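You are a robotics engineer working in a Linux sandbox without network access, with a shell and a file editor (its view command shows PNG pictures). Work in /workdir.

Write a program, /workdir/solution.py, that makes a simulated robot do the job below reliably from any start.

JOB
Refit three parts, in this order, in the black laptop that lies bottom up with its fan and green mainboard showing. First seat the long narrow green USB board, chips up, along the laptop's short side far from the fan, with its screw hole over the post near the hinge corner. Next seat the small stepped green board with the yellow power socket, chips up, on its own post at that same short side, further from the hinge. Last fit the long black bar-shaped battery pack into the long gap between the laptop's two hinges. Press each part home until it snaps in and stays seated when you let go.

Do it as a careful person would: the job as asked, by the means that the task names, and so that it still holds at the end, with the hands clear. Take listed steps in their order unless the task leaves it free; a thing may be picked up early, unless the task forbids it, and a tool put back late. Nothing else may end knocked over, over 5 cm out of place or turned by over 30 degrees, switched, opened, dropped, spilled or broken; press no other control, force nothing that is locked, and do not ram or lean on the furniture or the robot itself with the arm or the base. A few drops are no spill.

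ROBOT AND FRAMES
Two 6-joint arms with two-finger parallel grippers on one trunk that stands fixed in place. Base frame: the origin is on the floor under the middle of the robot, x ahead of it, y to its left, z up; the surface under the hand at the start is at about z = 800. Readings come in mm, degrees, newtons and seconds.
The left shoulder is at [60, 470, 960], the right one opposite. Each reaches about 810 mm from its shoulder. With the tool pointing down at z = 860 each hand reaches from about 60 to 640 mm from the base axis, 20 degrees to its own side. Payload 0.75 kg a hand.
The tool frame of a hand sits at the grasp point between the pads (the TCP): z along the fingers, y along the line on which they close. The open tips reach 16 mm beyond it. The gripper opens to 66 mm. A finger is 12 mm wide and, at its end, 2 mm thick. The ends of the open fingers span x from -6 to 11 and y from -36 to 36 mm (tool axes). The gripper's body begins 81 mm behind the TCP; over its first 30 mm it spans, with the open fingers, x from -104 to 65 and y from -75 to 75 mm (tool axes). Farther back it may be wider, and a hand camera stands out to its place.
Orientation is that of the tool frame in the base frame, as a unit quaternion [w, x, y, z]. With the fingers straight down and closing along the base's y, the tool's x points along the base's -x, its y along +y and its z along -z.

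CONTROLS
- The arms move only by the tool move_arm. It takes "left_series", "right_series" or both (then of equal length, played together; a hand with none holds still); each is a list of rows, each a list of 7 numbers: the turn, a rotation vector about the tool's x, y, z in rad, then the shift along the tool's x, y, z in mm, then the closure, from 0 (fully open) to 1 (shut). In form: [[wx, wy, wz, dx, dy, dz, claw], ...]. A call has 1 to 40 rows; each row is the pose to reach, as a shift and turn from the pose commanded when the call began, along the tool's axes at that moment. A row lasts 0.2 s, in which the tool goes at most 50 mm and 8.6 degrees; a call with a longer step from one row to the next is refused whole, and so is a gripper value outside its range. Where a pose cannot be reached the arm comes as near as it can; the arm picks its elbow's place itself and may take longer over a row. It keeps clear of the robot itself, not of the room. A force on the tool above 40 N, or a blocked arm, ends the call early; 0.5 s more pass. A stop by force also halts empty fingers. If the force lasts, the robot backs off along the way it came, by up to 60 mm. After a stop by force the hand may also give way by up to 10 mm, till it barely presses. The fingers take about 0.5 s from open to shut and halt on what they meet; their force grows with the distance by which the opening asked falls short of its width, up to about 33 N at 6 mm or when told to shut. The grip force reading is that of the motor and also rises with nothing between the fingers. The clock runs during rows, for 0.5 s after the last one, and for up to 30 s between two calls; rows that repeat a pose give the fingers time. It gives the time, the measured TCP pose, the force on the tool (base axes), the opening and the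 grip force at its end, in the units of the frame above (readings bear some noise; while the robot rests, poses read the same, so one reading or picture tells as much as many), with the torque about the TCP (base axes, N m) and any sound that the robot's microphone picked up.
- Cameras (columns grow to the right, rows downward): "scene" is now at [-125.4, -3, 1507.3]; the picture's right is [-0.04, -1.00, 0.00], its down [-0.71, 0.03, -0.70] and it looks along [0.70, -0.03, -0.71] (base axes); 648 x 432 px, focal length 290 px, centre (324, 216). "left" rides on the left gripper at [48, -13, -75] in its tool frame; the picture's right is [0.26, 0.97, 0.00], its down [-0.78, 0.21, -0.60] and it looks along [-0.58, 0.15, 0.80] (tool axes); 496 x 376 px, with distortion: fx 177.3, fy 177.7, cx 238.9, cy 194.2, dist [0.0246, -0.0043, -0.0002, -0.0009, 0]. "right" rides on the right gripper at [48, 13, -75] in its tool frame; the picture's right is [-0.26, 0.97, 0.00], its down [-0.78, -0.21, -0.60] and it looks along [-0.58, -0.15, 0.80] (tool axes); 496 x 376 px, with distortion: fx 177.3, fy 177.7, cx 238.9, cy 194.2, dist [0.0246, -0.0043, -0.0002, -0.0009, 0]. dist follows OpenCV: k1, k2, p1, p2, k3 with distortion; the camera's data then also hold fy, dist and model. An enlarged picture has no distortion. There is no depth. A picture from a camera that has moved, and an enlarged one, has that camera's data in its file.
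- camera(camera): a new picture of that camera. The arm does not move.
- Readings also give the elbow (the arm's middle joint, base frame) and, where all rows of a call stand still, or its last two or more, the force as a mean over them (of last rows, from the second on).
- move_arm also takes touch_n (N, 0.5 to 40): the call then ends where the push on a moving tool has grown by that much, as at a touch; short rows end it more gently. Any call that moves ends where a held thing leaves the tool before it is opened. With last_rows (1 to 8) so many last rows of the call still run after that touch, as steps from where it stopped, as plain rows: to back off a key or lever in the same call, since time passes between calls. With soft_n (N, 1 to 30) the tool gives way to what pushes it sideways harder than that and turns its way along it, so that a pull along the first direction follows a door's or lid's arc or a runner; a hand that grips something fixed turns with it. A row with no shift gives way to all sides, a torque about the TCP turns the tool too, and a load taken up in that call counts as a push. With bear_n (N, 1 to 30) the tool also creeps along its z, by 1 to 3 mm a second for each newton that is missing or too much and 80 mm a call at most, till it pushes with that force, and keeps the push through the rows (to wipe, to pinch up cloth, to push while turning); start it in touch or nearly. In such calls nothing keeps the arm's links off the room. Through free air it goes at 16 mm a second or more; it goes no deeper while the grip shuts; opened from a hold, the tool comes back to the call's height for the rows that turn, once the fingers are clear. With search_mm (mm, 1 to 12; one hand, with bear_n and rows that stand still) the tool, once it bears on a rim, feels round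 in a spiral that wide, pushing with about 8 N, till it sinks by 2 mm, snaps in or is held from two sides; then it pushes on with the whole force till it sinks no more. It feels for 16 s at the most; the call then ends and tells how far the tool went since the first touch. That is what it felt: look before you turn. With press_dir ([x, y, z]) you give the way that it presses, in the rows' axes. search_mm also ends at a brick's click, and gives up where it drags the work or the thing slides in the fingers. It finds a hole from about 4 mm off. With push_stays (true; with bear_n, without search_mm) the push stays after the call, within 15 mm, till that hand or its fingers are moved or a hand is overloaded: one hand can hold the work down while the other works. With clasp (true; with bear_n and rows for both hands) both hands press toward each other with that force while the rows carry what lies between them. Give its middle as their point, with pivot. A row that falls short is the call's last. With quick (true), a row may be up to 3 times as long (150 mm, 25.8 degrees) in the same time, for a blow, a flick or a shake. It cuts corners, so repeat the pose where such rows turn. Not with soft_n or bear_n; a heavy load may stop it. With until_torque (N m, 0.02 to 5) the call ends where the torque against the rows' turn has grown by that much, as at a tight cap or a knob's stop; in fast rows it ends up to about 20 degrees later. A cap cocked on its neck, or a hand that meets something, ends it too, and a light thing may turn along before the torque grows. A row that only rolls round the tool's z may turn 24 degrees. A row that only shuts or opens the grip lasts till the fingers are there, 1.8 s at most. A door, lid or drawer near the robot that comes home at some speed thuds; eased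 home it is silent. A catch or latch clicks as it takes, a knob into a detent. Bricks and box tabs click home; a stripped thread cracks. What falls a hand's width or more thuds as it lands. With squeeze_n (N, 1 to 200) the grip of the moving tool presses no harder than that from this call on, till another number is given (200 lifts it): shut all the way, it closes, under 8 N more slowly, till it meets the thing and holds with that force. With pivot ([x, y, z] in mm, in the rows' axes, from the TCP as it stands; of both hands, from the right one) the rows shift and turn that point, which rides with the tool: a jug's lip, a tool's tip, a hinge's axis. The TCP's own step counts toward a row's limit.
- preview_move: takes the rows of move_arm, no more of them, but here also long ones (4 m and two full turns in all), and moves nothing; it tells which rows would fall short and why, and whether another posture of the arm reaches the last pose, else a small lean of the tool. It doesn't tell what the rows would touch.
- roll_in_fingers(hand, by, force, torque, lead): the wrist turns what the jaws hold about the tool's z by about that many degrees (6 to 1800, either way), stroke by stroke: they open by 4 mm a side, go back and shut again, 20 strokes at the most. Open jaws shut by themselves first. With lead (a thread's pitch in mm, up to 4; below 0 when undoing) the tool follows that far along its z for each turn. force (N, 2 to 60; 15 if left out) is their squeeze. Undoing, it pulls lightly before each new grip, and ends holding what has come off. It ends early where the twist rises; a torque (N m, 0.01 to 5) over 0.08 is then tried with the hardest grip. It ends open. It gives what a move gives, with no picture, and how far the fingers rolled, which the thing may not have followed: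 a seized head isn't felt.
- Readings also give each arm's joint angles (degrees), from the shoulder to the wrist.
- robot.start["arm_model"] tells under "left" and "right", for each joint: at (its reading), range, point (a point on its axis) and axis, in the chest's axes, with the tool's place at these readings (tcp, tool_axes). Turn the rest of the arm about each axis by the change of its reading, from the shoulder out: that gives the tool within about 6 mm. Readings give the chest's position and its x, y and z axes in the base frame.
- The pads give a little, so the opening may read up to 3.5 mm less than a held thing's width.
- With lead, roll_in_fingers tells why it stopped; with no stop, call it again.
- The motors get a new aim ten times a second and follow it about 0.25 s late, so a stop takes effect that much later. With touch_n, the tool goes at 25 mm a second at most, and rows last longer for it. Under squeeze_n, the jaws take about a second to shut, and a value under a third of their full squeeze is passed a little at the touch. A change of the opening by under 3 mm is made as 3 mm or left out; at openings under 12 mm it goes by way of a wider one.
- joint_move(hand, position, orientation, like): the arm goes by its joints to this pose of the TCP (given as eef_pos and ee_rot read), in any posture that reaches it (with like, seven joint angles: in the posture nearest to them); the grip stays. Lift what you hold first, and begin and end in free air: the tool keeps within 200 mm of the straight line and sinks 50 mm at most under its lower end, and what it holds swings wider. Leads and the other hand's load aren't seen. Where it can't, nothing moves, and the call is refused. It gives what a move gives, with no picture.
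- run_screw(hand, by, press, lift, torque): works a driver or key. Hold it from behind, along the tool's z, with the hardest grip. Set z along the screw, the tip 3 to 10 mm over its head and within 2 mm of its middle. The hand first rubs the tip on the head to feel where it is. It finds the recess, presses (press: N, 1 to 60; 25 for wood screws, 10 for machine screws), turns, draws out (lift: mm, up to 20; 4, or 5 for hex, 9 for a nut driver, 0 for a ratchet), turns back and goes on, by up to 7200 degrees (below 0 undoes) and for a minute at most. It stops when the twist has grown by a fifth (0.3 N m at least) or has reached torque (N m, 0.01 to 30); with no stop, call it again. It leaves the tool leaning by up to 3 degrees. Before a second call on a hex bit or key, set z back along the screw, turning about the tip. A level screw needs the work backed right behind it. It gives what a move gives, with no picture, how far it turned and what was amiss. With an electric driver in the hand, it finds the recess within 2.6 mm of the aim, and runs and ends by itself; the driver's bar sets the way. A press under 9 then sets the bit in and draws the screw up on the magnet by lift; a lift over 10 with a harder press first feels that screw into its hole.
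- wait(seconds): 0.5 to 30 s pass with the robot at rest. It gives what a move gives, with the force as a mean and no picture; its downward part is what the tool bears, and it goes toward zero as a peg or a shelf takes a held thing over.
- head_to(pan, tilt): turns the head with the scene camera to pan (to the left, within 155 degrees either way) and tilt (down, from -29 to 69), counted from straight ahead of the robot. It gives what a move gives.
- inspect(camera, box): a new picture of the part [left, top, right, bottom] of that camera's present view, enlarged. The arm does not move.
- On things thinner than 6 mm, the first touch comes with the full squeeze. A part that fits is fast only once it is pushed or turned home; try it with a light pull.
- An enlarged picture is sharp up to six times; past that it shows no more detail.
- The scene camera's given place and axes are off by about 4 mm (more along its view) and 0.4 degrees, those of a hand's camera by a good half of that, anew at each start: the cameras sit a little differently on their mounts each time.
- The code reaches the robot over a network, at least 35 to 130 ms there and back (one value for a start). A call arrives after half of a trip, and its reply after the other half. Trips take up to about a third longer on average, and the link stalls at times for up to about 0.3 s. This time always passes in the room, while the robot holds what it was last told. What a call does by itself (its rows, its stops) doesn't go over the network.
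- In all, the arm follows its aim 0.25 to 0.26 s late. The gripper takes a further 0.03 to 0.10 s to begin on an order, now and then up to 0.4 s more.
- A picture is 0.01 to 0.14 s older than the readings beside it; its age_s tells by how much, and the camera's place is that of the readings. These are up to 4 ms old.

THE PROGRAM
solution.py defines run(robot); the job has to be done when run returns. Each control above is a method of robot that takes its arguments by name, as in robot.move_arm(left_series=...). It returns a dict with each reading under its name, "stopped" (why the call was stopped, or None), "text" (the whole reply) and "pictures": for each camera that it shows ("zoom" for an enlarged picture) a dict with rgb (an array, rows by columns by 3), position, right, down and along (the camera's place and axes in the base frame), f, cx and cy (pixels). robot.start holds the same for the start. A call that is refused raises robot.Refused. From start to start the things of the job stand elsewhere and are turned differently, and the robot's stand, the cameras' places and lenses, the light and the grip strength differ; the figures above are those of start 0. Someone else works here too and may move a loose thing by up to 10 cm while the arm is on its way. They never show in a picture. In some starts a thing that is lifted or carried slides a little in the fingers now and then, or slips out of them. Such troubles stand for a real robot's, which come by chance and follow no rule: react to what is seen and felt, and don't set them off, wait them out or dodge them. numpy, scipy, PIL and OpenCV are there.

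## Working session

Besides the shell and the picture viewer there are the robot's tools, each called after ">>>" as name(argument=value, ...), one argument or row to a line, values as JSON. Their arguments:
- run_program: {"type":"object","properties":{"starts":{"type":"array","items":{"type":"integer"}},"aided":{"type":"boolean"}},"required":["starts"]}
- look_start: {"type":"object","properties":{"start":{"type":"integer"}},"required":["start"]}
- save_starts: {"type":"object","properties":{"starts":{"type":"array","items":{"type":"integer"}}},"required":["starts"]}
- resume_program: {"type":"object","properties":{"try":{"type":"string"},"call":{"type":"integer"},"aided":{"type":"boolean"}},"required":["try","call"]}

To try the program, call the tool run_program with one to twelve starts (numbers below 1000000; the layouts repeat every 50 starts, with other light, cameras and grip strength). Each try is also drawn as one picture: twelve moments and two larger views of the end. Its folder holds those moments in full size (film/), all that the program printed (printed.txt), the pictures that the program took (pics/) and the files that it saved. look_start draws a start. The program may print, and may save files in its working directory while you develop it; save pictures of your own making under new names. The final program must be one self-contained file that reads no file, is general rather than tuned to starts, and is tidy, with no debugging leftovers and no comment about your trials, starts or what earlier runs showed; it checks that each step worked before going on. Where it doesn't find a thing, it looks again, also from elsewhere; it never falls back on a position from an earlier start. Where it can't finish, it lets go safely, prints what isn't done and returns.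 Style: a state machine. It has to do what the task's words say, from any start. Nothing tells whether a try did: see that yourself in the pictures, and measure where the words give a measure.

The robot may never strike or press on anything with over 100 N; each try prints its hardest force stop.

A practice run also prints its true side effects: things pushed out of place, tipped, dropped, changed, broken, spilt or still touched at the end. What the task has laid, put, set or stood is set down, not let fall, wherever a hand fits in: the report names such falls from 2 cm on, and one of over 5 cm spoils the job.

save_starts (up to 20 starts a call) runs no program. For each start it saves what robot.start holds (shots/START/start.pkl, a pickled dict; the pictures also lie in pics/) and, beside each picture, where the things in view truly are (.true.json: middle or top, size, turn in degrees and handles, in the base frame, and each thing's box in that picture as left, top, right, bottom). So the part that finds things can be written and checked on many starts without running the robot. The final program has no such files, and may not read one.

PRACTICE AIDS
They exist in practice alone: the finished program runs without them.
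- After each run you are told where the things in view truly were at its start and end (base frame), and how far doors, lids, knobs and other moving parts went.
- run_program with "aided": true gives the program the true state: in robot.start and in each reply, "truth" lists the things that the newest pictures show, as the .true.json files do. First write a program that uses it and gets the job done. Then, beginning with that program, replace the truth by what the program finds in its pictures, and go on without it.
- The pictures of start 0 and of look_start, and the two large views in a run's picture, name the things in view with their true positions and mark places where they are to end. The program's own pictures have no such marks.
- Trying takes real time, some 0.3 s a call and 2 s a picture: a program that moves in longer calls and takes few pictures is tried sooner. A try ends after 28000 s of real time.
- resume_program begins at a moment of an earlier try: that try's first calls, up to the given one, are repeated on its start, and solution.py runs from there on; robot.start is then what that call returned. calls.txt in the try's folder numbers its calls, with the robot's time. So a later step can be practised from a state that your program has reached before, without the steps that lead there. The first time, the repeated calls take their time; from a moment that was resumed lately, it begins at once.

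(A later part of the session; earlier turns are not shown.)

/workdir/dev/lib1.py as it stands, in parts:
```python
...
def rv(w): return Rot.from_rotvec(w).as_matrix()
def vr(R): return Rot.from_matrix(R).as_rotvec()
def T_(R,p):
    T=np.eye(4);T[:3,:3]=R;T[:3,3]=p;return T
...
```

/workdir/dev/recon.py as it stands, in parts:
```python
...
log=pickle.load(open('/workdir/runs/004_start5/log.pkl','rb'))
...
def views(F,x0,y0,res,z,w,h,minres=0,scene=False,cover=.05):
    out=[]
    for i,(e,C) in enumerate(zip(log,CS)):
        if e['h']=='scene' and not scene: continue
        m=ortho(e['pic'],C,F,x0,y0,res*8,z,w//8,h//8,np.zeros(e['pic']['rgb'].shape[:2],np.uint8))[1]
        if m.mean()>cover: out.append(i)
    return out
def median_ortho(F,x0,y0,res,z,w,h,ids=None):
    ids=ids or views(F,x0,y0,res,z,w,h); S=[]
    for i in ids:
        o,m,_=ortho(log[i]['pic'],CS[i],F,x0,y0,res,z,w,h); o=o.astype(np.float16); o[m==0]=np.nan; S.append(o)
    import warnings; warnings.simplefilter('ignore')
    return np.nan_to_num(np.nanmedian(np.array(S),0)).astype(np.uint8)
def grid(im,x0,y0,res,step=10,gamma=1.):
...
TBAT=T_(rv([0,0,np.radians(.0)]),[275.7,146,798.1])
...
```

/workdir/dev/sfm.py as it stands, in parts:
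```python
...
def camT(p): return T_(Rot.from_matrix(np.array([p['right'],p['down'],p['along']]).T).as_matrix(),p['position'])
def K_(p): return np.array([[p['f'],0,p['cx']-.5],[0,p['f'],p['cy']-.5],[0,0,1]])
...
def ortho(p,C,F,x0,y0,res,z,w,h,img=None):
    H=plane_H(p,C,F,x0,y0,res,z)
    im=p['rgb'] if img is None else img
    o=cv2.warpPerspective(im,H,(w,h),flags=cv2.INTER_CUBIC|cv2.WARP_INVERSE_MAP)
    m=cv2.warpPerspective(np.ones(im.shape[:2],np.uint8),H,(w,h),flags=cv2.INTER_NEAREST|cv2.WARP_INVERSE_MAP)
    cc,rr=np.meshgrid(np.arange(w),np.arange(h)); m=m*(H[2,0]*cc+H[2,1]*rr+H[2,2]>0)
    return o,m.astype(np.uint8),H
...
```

View /workdir/pics/m.png

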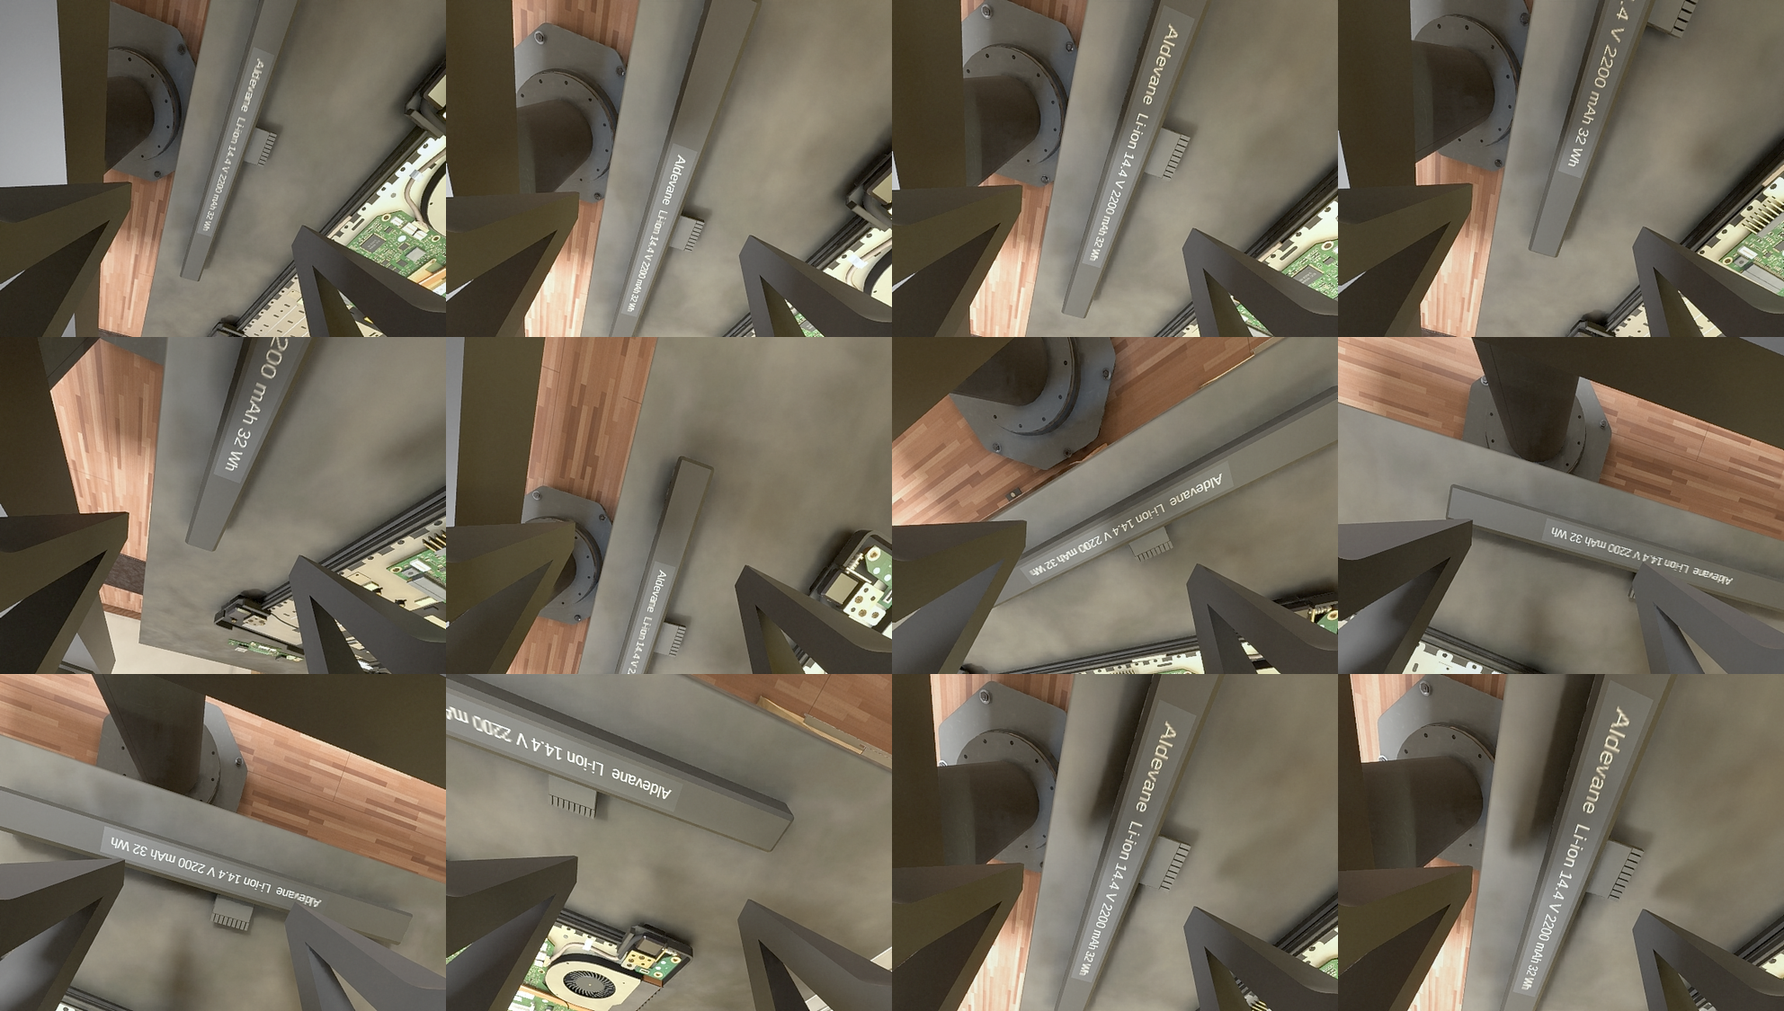

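```bash
cd /workdir; cat > dev/t10.py <<'E'
import sys; sys.path.insert(0,'/workdir/dev')
from recon import *
l5=[e for e in pickle.load(open('runs/005_start5/log.pkl','rb')) if e['tag']=='bat']
x0,y0,res,w,h=12,64,.07,1830,300
ref=median_ortho(TBAT,x0,y0,res,18,w,h,views(TBAT,x0,y0,res,18,w,h,cover=.9))
gray=lambda a:cv2.cvtColor(a,cv2.COLOR_RGB2GRAY).astype(np.float32)
hp=lambda a,s:cv2.GaussianBlur(a,(0,0),s)-cv2.GaussianBlur(a,(0,0),30)
poses=[];S=[]
for e in l5:
    p=e['pic'];C=camT(p)
    big,m,H=ortho(p,C,TBAT,x0+28,y0+28,res*4,18,(w+800)//4,(h+800)//4);t=hp(gray(ref),3)[::4,::4];b=gray(big);b=(b-cv2.GaussianBlur(b,(0,0),8))*cv2.erode(m,np.ones((25,25),np.uint8))
    best=(0,)
    for a in np.arange(-6,6.1,.5):
      for s in(.94,.97,1,1.03,1.06):
        A=cv2.getRotationMatrix2D((b.shape[1]/2,b.shape[0]/2),a,s);r=cv2.matchTemplate(cv2.warpAffine(b,A,b.shape[::-1]),t,cv2.TM_CCORR_NORMED);_,v,_,loc=cv2.minMaxLoc(r)
        if v>best[0]:best=(v,A,loc)
    W=H@np.linalg.inv(np.vstack([best[1],[0,0,1]]))@np.array([[.25,0,best[2][0]],[0,.25,best[2][1]],[0,0,1]])
    try:
      for s in(12,6,3):
        o=cv2.warpPerspective(gray(p['rgb']),W,(w,h),flags=cv2.INTER_CUBIC|cv2.WARP_INVERSE_MAP,borderMode=cv2.BORDER_REPLICATE)
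        cc,D=cv2.findTransformECC(hp(gray(ref),s),hp(o,s),np.eye(3,dtype=np.float32),cv2.MOTION_HOMOGRAPHY,(3,60,1e-5),None,1);W=W@D
    except cv2.error: cc=0
    print(round(best[0],2),round(cc,2),end=' | ')
    if cc>.8:
        S.append(cv2.warpPerspective(p['rgb'],W,(w,h),flags=cv2.INTER_CUBIC|cv2.WARP_INVERSE_MAP))
        g=np.array([[c,r] for c in range(100,w-100,200) for r in(100,200)],float);uv=cv2.perspectiveTransform(g[None],W)[0]
        P=np.c_[x0-g[:,1]*res,y0-g[:,0]*res,np.full(len(g),18.)];M=np.linalg.inv(C)@TBAT
        _,r_,t_=cv2.solvePnP(P,uv,K_(p),None,vr(M[:3,:3]).copy(),M[:3,3].copy(),True);poses.append((p,T_(rv(r_.ravel()),t_.ravel())))
pickle.dump(poses,open('dev/batposes.pkl','wb'))
med=np.median(S,0);med=np.clip((med-40)*1.6,0,255).astype(np.uint8)
tab=median_ortho(TBAT,30,64,res,11.5,w,400,views(TBAT,30,30,res,11.5,500,400,cover=.9))
Image.fromarray(np.vstack([grid(med,x0,y0,res,5),grid(np.clip((tab-20.)*2.5,0,255).astype(np.uint8),30,64,res,5)])).save('pics/m.png')
E
python3 dev/t10.py
```

```text
0.78 0.97 | 0.79 0.91 | 0.71 0.9 | 0.6 0.57 | 0.48 0.52 | 0.63 0 | 0.7 0.91 | 0.67 0.88 | 0.82 0.94 | 0.72 0.88 | 0.67 0.8 | 0.6 0.73 | 0.83 0.93 | 0.71 0.88 | 0.7 0.88 | 
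```

View /workdir/pics/m.png

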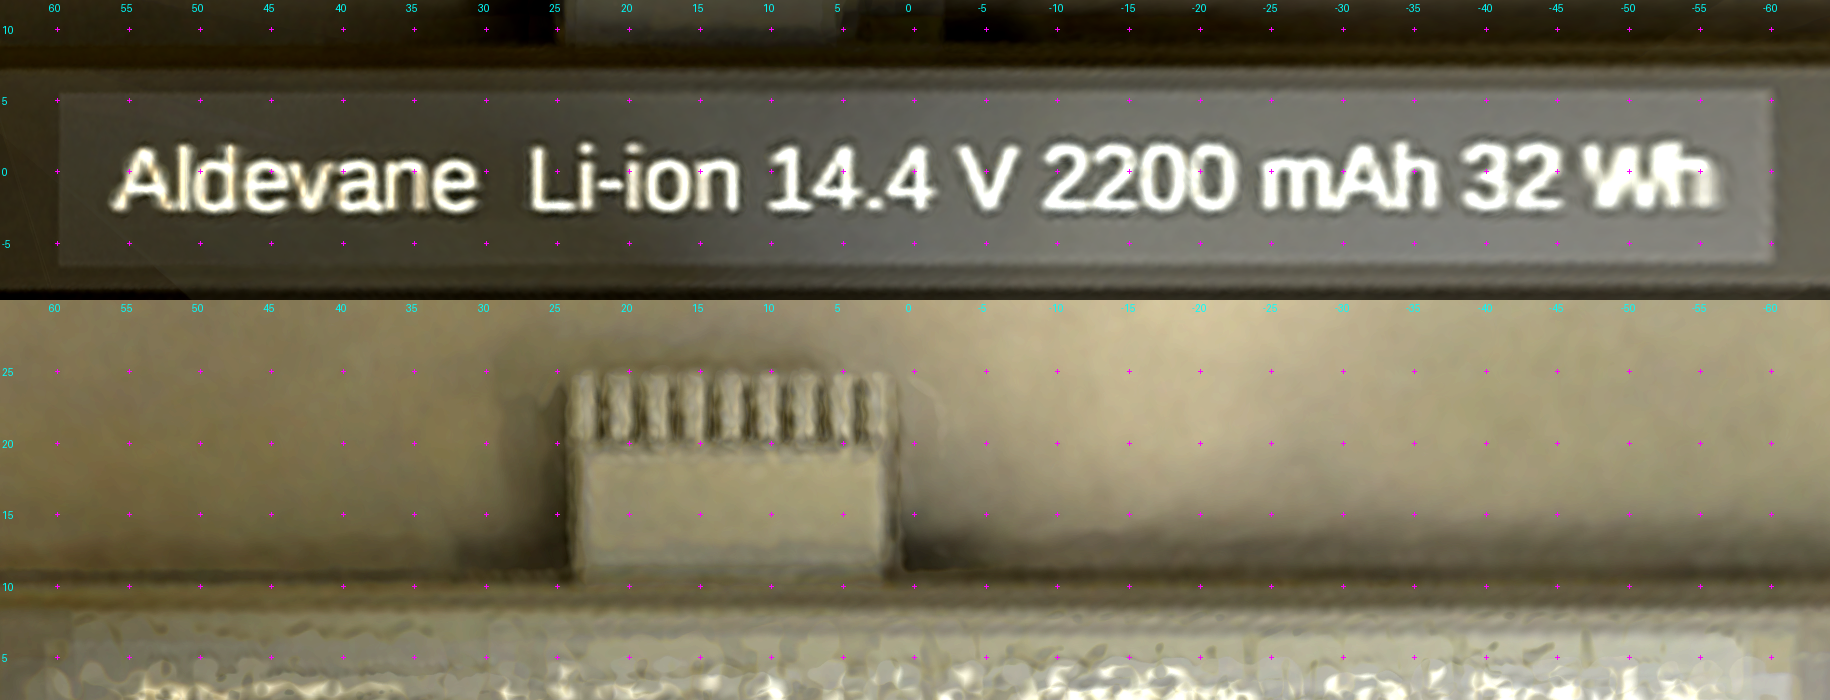

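```bash
cd /workdir; ls; ls dev runs; cat dev/kin.py; cat dev/lib1.py | tail -n +60
```

```text
dev
pics
runs
shots
solution.py
start0
tab.py
dev:
ba.pkl
ba.py
batposes.pkl
fitmodel.py
kin.py
lib0.py
lib1.py
m.pkl
mont.py
recon.py
sfm.py
shapes.py
shapes0.py
shapes1.pkl
sw_470.pkl
sw_555.pkl
sw_bat.pkl
sw_bay.pkl
sw_right.pkl
t1.py
t10.py
t2.py
t3.py
t4.py
t5.py
t6.py
t7.py
t8.py
t9.py
vis.py

runs:
002_start1
003_start0
004_start5
005_start5
import numpy as np
from scipy.spatial.transform import Rotation as Rot
J6=[0,1,3,4,5,6]
def rv(w): return Rot.from_rotvec(w).as_matrix()
def vr(R): return Rot.from_matrix(R).as_rotvec()
def T_(R,p):
    T=np.eye(4);T[:3,:3]=R;T[:3,3]=p;return T
def q2R(q): return Rot.from_quat([q[1],q[2],q[3],q[0]]).as_matrix()
class Kin:
    def __init__(s,start,h):
        m=start['arm_model'][h]
        s.q0=np.radians(m['at'])[J6]; s.rng=np.radians(m['range'])[J6]
        s.pt=np.array(m['point'])[J6]+[0,0,960]; s.ax=np.array(m['axis'])[J6]; s.ax/=np.linalg.norm(s.ax,axis=1)[:,None]
        s.T0=T_(Rot.from_matrix(np.array(m['tool_axes']).T).as_matrix(),np.array(m['tcp'])+[0,0,960])
    def fk(s,q,jac=False):
        T=np.eye(4);P=[];A=[]
        for p,a,d in zip(s.pt,s.ax,q-s.q0):
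            P.append(T[:3,:3]@p+T[:3,3]);A.append(T[:3,:3]@a)
            R=rv(a*d);T=T@T_(R,p-R@p)
        T=T@s.T0
        if not jac: return T
        A=np.array(A);return T,np.vstack([np.cross(A,T[:3,3]-np.array(P)).T,A.T])
    def ik(s,T,q,n=40):
        q=q.copy();W=np.array([1,1,1,200,200,200.])
        for i in range(n):
            X,J=s.fk(q,True)
            e=np.r_[T[:3,3]-X[:3,3],vr(T[:3,:3]@X[:3,:3].T)]*W;J=J*W[:,None]
            if np.abs(e).max()<1e-3:break
            d=np.linalg.solve(J.T@J+np.eye(6)*(1+.5*e@e*0.1),J.T@e)
            q=np.clip(q+d,s.rng[:,0],s.rng[:,1])
        return q,np.linalg.norm(e)
        rows=[list(w*k/n)+list(d*k/n)+[s.claw[h]] for k in range(1,n+1)]
        rows+=[rows[-1]]*hold
        s.last=s.r.move_arm(**{h+'_series':[[float(x) for x in r] for r in rows]},**kw)
        s.cmd[h]=T.copy(); M=s.read(h)
        if not quiet: print(h,'cmd',T[:3,3].round(1),'err',(M[:3,3]-T[:3,3]).round(1),'rot',np.degrees(vr(M[:3,:3]@T[:3,:3].T)).round(1),'F',s.last[h+'_wrist_force'],'w',s.last[h+'_grip_width'],s.last['stopped'],s.last.get('sound',''))
        return s.last
    def zoom(s,h,P,k):
        C=s.read(h)@s.camT[h]; d=C[:3,:3].T@(np.array(P)-C[:3,3]); f=s.f[h]
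        u,v=f['cx']+f['f']*d[0]/d[2],f['cy']+f['f']*d[1]/d[2]
        W,H=496,376; w=W/k/2; hh=H/k/2
        u=np.clip(u,w,W-w); v=np.clip(v,hh,H-hh)
        return s.r.inspect(camera=h,box=[int(u-w),int(v-hh),int(u+w),int(v+hh)])['pictures']['zoom']
def proj(pic,P):
    d=np.array(P,float)-pic['position']
    z=d@pic['along']
    return np.array([pic['cx']+pic['f']*(d@pic['right'])/z,pic['cy']+pic['f']*(d@pic['down'])/z])
def szoom(robot,pic,P,k):
    H,W=pic['rgb'].shape[:2]
    u,v=proj(pic,P); w=W/k/2; h=H/k/2
    u=np.clip(u,w,W-w); v=np.clip(v,h,H-h)
    return robot.inspect(camera='scene',box=[int(u-w),int(v-h),int(u+w),int(v+h)])['pictures']['zoom']
```

```bash
cd /workdir; cat dev/vis.py; cat dev/shapes.py
```

```text
import cv2
import numpy as np
from scipy.spatial.transform import Rotation

def rot(vector):
    return Rotation.from_rotvec(vector).as_matrix()

def rotvec(matrix):
    return Rotation.from_matrix(matrix[:3, :3]).as_rotvec()

def pose(position=(0, 0, 0), turn=np.eye(3)):
    result = np.eye(4)
    result[:3, :3], result[:3, 3] = turn, position
    return result

def flat(x, y, z, yaw=0.0):
    return pose((x, y, z), rot((0, 0, np.radians(yaw))))

def apply(frame, points):
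    return np.asarray(points, float) @ frame[:3, :3].T + frame[:3, 3]

inv = np.linalg.inv
TONES = {"light": (0, 1), "dark": (0, -1), "either": (0, 0), "green": (1, 1), "warm": (2, 1)}

def trace(kind, numbers, spacing, count=None):
    """Points and outward normals along the border of a flat shape."""
    if kind == "disc":
        x, y, radius = numbers
        n = count[0] if count else max(8, int(2 * np.pi * radius / spacing))
        angle = np.arange(n) * 2 * np.pi / n
        normals = np.c_[np.cos(angle), np.sin(angle)]
        return normals * radius + (x, y), normals, [n]
    if kind == "box":
        x0, x1, y0, y1 = numbers
        numbers = (x0, y0, x1, y0, x1, y1, x0, y1)
    corners = np.reshape(numbers, (-1, 2)).astype(float)
    if kind != "path":
        corners = np.vstack([corners, corners[0]])
    points, normals, ns = [], [], []
    for k, (a, b) in enumerate(zip(corners, corners[1:])):
        length = np.linalg.norm(b - a)
        n = count[k] if count else max(1, round(length / spacing))
        points.append(a + np.outer((np.arange(n) + 1) / (n + 1), b - a))
        normals.append(np.tile(np.array([b[1] - a[1], a[0] - b[0]]) / length, (n, 1)))
        ns.append(n)
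    return np.vstack(points), np.vstack(normals), ns

class Model:
    def __init__(self, shapes, spacing):
        rows = []; self.owner = []; self.counts = []
        for k, (kind, tone, z, *numbers) in enumerate(shapes):
            points, normals, ns = trace(kind, numbers, spacing)
            rows += [(*p, z, *n, 0, *TONES[tone]) for p, n in zip(points, normals)]
            self.owner += [k] * len(points); self.counts.append(ns)
        rows = np.array(rows); self.owner = np.array(self.owner)
        self.points, self.normals = rows[:, :3], rows[:, 3:6]
        self.channel, self.sign = rows[:, 6].astype(int), rows[:, 7]
        self.centre = self.points.mean(axis=0)

class Picture:
    def __init__(self, data):
        self.camera = pose(data["position"], Rotation.from_matrix(np.array([data["right"], data["down"], data["along"]]).T).as_matrix())
        self.f, self.centre = data["f"], np.array([data["cx"], data["cy"]]) - 0.5
        self.rgb = data["rgb"]
        red, green, blue = cv2.split(cv2.GaussianBlur(self.rgb.astype(np.float32), (0, 0), 0.6))
        grey = 0.3 * red + 0.55 * green + 0.15 * blue + 15
        self.planes = cv2.merge([grey, 2.5 * (green - red), red - blue])
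        self.mask = np.ones(grey.shape, np.uint8)
        self.mask[:3] = self.mask[-3:] = self.mask[:, :3] = self.mask[:, -3:] = 0

    def pixels(self, points):
        """Of points in the camera's frame."""
        return points[..., :2] / np.maximum(points[..., 2:], 1.0) * self.f + self.centre

    def hide(self, points):
        hull = cv2.convexHull(np.clip(self.pixels(points), -2e4, 2e4).astype(np.int32))
        cv2.fillConvexPoly(self.mask, hull, 0)

    def shows(self, pixels):
        u, v = np.round(pixels).astype(int).T
        rows, columns = self.mask.shape
        return self.mask[np.clip(v, 0, rows - 1), np.clip(u, 0, columns - 1)] > 0

def edges(picture, model, place, reach):
    """Look across each visible model edge for the picture's edge. place: model in camera frame."""
    points = apply(place, model.points)
    pixels = picture.pixels(points)
    seen = np.flatnonzero(picture.shows(pixels) & (points[:, 2] > 20))
    if len(seen) < 10:
        return None
    points, pixels = points[seen], pixels[seen]
    along = picture.pixels(points + 0.1 * np.cross((0, 0, 1), model.normals[seen]) @ place[:3, :3].T) - pixels
    along /= np.linalg.norm(along, axis=1)[:, None]
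    across = np.c_[-along[:, 1], along[:, 0]]
    steps = np.arange(-np.ceil(reach) - 2, np.ceil(reach) + 2.01, 0.5)
    profile = 0
    for shift in (-0.8, 0, 0.8):
        grid = ((pixels + shift * along)[:, None] + steps[:, None] * across[:, None]).astype(np.float32)
        profile = profile + cv2.remap(picture.planes, grid, None, cv2.INTER_LINEAR, borderMode=cv2.BORDER_REPLICATE) / 3
    index = np.arange(len(seen))
    channel, sign = model.channel[seen], model.sign[seen, None]
    level = profile[..., 0].mean(axis=1, keepdims=True)
    profile = profile[index, :, channel] / level
    slope = (profile[:, :-4] + profile[:, 1:-3] - profile[:, 3:-1] - profile[:, 4:]) / 2
    slope = np.where(sign == 0, np.abs(slope), slope * sign)
    steps = steps[3:-3]
    left, middle, right = slope[:, :-2], slope[:, 1:-1], slope[:, 2:]
    merit = np.where((middle >= left) & (middle > right) & (middle > 0), np.sqrt(np.abs(middle)), 0) * np.exp(-(steps / reach) ** 2)
    best = merit.argmax(axis=1)
    a, b, c = left[index, best], middle[index, best], right[index, best]
    offset = steps[best] + 0.25 * np.clip((c - a) / np.maximum(2 * b - a - c, 1e-6), -1, 1)
    strength = np.where(merit[index, best] > 0, b, 0)
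    return seen, pixels + offset[:, None] * across, across, strength

class Fit:
    def __init__(self, place, share, count, information):
        self.place, self.share, self.count, self.information = place, share, count, information

def refine(picture, model, place, prior, spread, reaches=(6, 4, 3, 2, 2), faint=0.1):
    """Six-degree pose from edges; held loosely to prior (spread: mm and degrees in the model's axes)."""
    stiffness = 1 / np.r_[spread[:3], np.radians(spread[3:])] ** 2
    pivot = pose(model.centre)
    for reach in reaches:
        found = edges(picture, model, place, reach)
        if found is None:
            return Fit(place, 0, 0, np.diag(stiffness))
        seen, targets, across, strength = found
        trust = strength ** 2 / (strength ** 2 + faint ** 2)
        for scale in (reach / 2, reach / 3, reach / 4):
            points = apply(place, model.points[seen])
            miss = ((targets - picture.pixels(points)) * across).sum(axis=1)
            pull = np.c_[across, -(across * points[:, :2]).sum(axis=1) / points[:, 2]] * picture.f / points[:, 2:]
            pull = pull @ place[:3, :3]
            jacobian = np.c_[pull, np.cross(model.points[seen] - model.centre, pull)]
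            weight = trust / (1 + (miss / scale) ** 2) ** 2 / (2 * scale) ** 2
            back = inv(place @ pivot) @ prior @ pivot
            information = jacobian.T * weight @ jacobian + np.diag(stiffness)
            step = np.linalg.solve(information, jacobian.T @ (weight * miss) + stiffness * np.r_[back[:3, 3], rotvec(back)])
            place = place @ pivot @ pose(step[:3], rot(step[3:])) @ inv(pivot)
    good = trust * (np.abs(miss) < 1.0)
    return Fit(place, good.mean(), good.sum(), information)

def search(picture, model, place, span, yaws, grain, keep=3, floor=0.06):
    """Best shifts within span (mm) and turns among yaws (degrees) in the model's plane."""
    plane = place @ pose(model.centre)
    half = int((span + np.abs(model.points - model.centre).max() * 1.42) / grain) + 4
    grid = np.array([[grain, 0, -half * grain], [0, grain, -half * grain], [0, 0, 0], [0, 0, 1]])
    lens = np.array([[picture.f, 0, picture.centre[0]], [0, picture.f, picture.centre[1]], [0, 0, 1]])
    warp = lens @ (plane @ grid)[:3]
    size, flags = (2 * half + 1,) * 2, cv2.INTER_LINEAR | cv2.WARP_INVERSE_MAP
    blur = max(0.3, 0.45 * grain * picture.f / max(plane[2, 3], 60))
    top = cv2.warpPerspective(cv2.GaussianBlur(picture.planes, (0, 0), blur), warp, size, flags=flags, borderMode=cv2.BORDER_REPLICATE)
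    valid = cv2.warpPerspective(picture.mask, warp, size, flags=cv2.WARP_INVERSE_MAP)
    column, row = np.meshgrid(*[np.arange(size[0])] * 2)
    valid = cv2.erode(valid * (warp[2, 0] * column + warp[2, 1] * row + warp[2, 2] > 20), np.ones((3, 3), np.uint8))
    level = 8 * cv2.blur(top[..., 0], (5, 5))[..., None]
    dx, dy = cv2.Sobel(top, cv2.CV_32F, 1, 0) / level, cv2.Sobel(top, cv2.CV_32F, 0, 1) / level
    scale = valid[..., None] / np.sqrt(dx * dx + dy * dy + floor ** 2)
    dx, dy = dx * scale, dy * scale
    reach = int(span / grain)
    eye = inv(plane)[:3, 3]
    cache, results = {}, []
    for yaw in yaws:
        turn = flat(0, 0, 0, yaw)
        points, normals = apply(turn, model.points - model.centre), apply(turn, model.normals)
        points = eye + (points - eye) * eye[2] / (eye[2] - points[:, 2:])
        cells = np.clip(np.round(points[:, :2] / grain).astype(int) + half - reach, 0, 2 * (half - reach))
        sectors = np.round(np.arctan2(normals[:, 1], normals[:, 0]) * 8 / np.pi).astype(int) % 16
        total = np.zeros((2 * reach + 1,) * 2, np.float32)
        for (u, v), sector, channel, sign in zip(cells, sectors, model.channel, model.sign):
            key = (sector, channel, sign)
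            if key not in cache:
                match = -(dx[..., channel] * np.cos(sector * np.pi / 8) + dy[..., channel] * np.sin(sector * np.pi / 8))
                match = np.maximum(match * sign if sign else np.abs(match), 0) ** 3
                match = cv2.dilate(match.astype(np.float32), np.ones((3, 3), np.uint8)) * 0.5 + 0.5 * match
                cache[key] = (match - cv2.blur(match, (15, 15)) * 0.7).astype(np.float32)
            total += cache[key][v:v + 2 * reach + 1, u:u + 2 * reach + 1]
        for _ in range(keep):
            _, score, _, (u, v) = cv2.minMaxLoc(total)
            results.append((score / len(cells), (u - reach) * grain, (v - reach) * grain, yaw))
            cv2.circle(total, (u, v), 4, -1e3, -1)
    best = []
    for score, x, y, yaw in sorted(results, reverse=True):
        if all(np.hypot(x - b[1], y - b[2]) > 4 * grain or abs((yaw - b[3] + 180) % 360 - 180) > 20 for b in best):
            best.append((score, x, y, yaw))
            if len(best) == keep: break
    return [(score, plane @ flat(x, y, 0, yaw) @ pose(-model.centre)) for score, x, y, yaw in best]

def draw(picture, model, place, im=None, k=2, colour=None):
    if im is None: im = cv2.resize((255*(picture.rgb/255)**.7*(.5+.5*picture.mask[...,None])).astype(np.uint8), None, fx=k, fy=k, interpolation=cv2.INTER_CUBIC)
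    f = edges(picture, model, place, 2)
    if f is None: return im
    seen, targets, across, strength = f
    px = picture.pixels(apply(place, model.points[seen])); miss = np.linalg.norm(targets - px, axis=1)
    for p, m, s in zip(px, miss, strength):
        u,v=np.round((p+.5)*k-.5).astype(int)
        im[max(v-(k>1),0):v+1,max(u-(k>1),0):u+1]=colour or ((0,255,255) if m<1 and s>.05 else (255,0,0))
    return im
TABS = (109.4, 92.4, 76.4, 58.5, 40.5, 25.5, 11.5, -5.5, -22.4, -42.4, -60.4, -78.4, -96.4, -111.4)
LAPTOP_SHAPES = [
    # metal plates with their holes, slots and tape
    ("path", "light", 10.1, -87.2, -146, -87.2, -164.4, -15.1, -164.4, -15.1, -131),
    ("path", "light", 10.1, -15.15, -125, -15.2, -30),
    ("path", "light", 10.1, 44.8, -109, 44.8, -38.2, 0.6, -38.2, 0.65, -118),
    ("path", "light", 10.1, 18, -122.35, 44.8, -122.35),
    ("path", "light", 10.2, 46, -142.8, 55.85, -142.3, 55.85, -136.1, -0.3, -136.15, -0.3, -164.35, 10.9, -164.35,
     10.9, -156.35, 19.7, -156.35, 19.7, -164.35, 33.85, -164.35, 33.85, -146),
    ("path", "light", 10.2, 46, -121.35, 55.85, -121.3, 55.85, -110.15, 46, -110.1),
    *[("disc", "dark", 10.3, x, y, 1.5) for x, y in ((25.8, -159.25), (5.8, -159.25), (50.75, -139.2), (50.75, -114.25))],
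    *[("box", "dark", 10.05, x - 3.3, x + 3.3, y - 1.2, y + 1.2)
      for x in (-35.25, -53.7, -72.2) for y in (-56.4, -75.35, -94.35, -113.3)],
    *[("disc", "dark", 10.2, x, y, 1.25) for x in (-35.2, -72.2) for y in (-65.9, -103.8)],
    ("box", "dark", 10.1, -83.2, -80.4, 40.65, 52.35),
    ("box", "dark", 10.6, 31.65, 38.2, -121.3, -115.1),
    ("box", "dark", 11.2, -48.15, -40.2, -133.25, -121.35),
    ("path", "dark", 10.2, 16.8, -97.8, 24.25, -114.45, 30, -111.9, 22.1, -94.25),
    # the row of tabs along the battery gap
    *[("disc", "dark", 10.4, -88.25, y, 1.45) for y in TABS],
    *[("path", "light", 10.5, -90.8, y + 2.5, -90.8, y - 2.5) for y in TABS],
    *[("path", "light", 10.05, -85.3, a - 5, -85.3, b + 5) for a, b in zip(TABS, TABS[1:])],
    # stickers, hinge plate, posts
    ("loop", "light", 9.7, 96.4, -150.3, 79.8, -151.15, 79.6, -146.9, 59.35, -147.95, 59.85, -157.5, 73.9, -156.8,
     74.1, -161.05, 96.9, -159.85),
    ("loop", "light", 9.8, 79.8, -64.65, 69.85, -65.5, 71.65, -85.75, 81.55, -84.9),
    ("box", "light", 17.15, -99.6, -84.5, -141.85, -123.4),
    ("disc", "light", 11.3, -6.25, -151.25, 1.3),
    *[("disc", "light", z, x, y, 1.95) for x, y, z in (
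        (-78.15, -142.35, 12.5), (-101.15, -156.35, 12.5), (-4.75, -159.25, 12.5), (9.8, -149.75, 14.4),
        (16.8, -164.75, 10.25), (40.75, -143.85, 14.4), (70.75, -115.2, 16.9))],
    # mainboard and fan
    *[("disc", "light", 13.7, *disc) for disc in (
        (-44.85, 55.05, 2.85), (-47.8, 3.55, 2.85), (81.4, -2.35, 4.45), (34.45, 80.55, 2.85), (-70.8, 62, 3.1),
        (-22.4, 68.05, 3.05), (16.15, -3.4, 4.3), (-72.75, -18.4, 2.85))],
    *[("box", "light", 15.35, *box) for box in (
        (-66.45, -58.3, 61.7, 66.2), (-71.6, -62.95, -10.05, -5.95), (-25.4, -5.2, -6.9, -2))],
    ("loop", "light", 13.8, 39.2, 68.5, 27.2, 68.85, 25.9, 25.65, 37.7, 25.15),
    ("loop", "light", 13.8, 51.1, 58.45, 41.5, 57.8, 44.85, 10.65, 54.35, 11.3),
    ("box", "light", 13.7, 28.35, 37.85, -7, 21.25),
    ("disc", "dark", 18.8, -33.5, 110.95, 23.55),
]
USB_SHAPES = [
    ("disc", "light", 1.0, 0, 0, 3.45), ("disc", "dark", 1.0, 0, 0, 1.1),
    ("disc", "light", 1.0, 73.5, -16.85, 4.25), ("disc", "dark", 1.0, 73.5, -16.85, 1.05),
    ("box", "light", 1.75, 68.5, 75.65, -11.85, -5.65),
    ("path", "light", 1.1, 57, -20.95, 66.15, -20.9, 69, -13.8, 66.15, -11.75, 66.1, -5.7, 55.7, -5.75),
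    ("loop", "light", 1.0, -0.8, 4.95, -4.15, 6.6, -4.2, 3.3),
    ("box", "light", 2.75, 7.35, 21.15, 0, 6.05), ("box", "light", 2.75, 23, 30.45, 0, 6.05),
    ("path", "light", 1.0, 10, -23.7, 32.4, -23.65, 32.4, -17),
    ("path", "light", 1.0, 31.6, -17, 31.6, -22.8, 10, -22.85),
    ("box", "light", 5.5, -16, -1.85, -26.65, -12.15),
    ("box", "light", 1.8, -25.8, -22.6, -15.1, -12.9), ("box", "light", 1.8, -22.7, -21.35, -18.5, -16.25),
    ("box", "light", 1.55, -18.7, -16.45, -8.5, -6.65),
    ("path", "green", 0.8, 57, -22.1, 78.3, -22, 78.3, -4.55, 37.25, -4.65, 37.15, 8.25, -5.6, 8.1, -5.6, -3.85,
     -32, -3.95, -32.05, -10.15, -28.1, -10.25, -28.05, -22.2, -18, -22.2),
    ("path", "green", 0.8, 0, -24.1, 44, -24.1),
]
JACK_SHAPES = [
    ("disc", "light", 5.35, 0, 0, 2.85), ("disc", "dark", 5.35, 0, 0, 1.1),
    ("disc", "light", 5.3, -31.5, -8.5, 1.95), ("disc", "light", 5.3, -36, -8.5, 1.95),
    ("disc", "light", 5.4, -13.1, -2.5, 1.45),
    ("box", "light", 6.05, -34, -28.5, -16.15, -11.45), ("box", "dark", 6.4, -33.15, -29.35, -15.3, -12.25),
    ("box", "light", 6.25, -3.05, 1.1, -6.45, -2.85),
    ("box", "light", 6.8, -19.2, -10.6, -0.2, 2.75),
    ("box", "warm", 5.8, -38.05, -20.9, -24.1, -19.4),
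    ("path", "green", 5.15, -19.8, -18.85, -18, -11.45, -13, -7, 4.05, -7, 4.05, 3.75, -21.1, 3.7, -22.05, -3.35,
     -39.05, -3.4, -38.95, -18.7),
]
```

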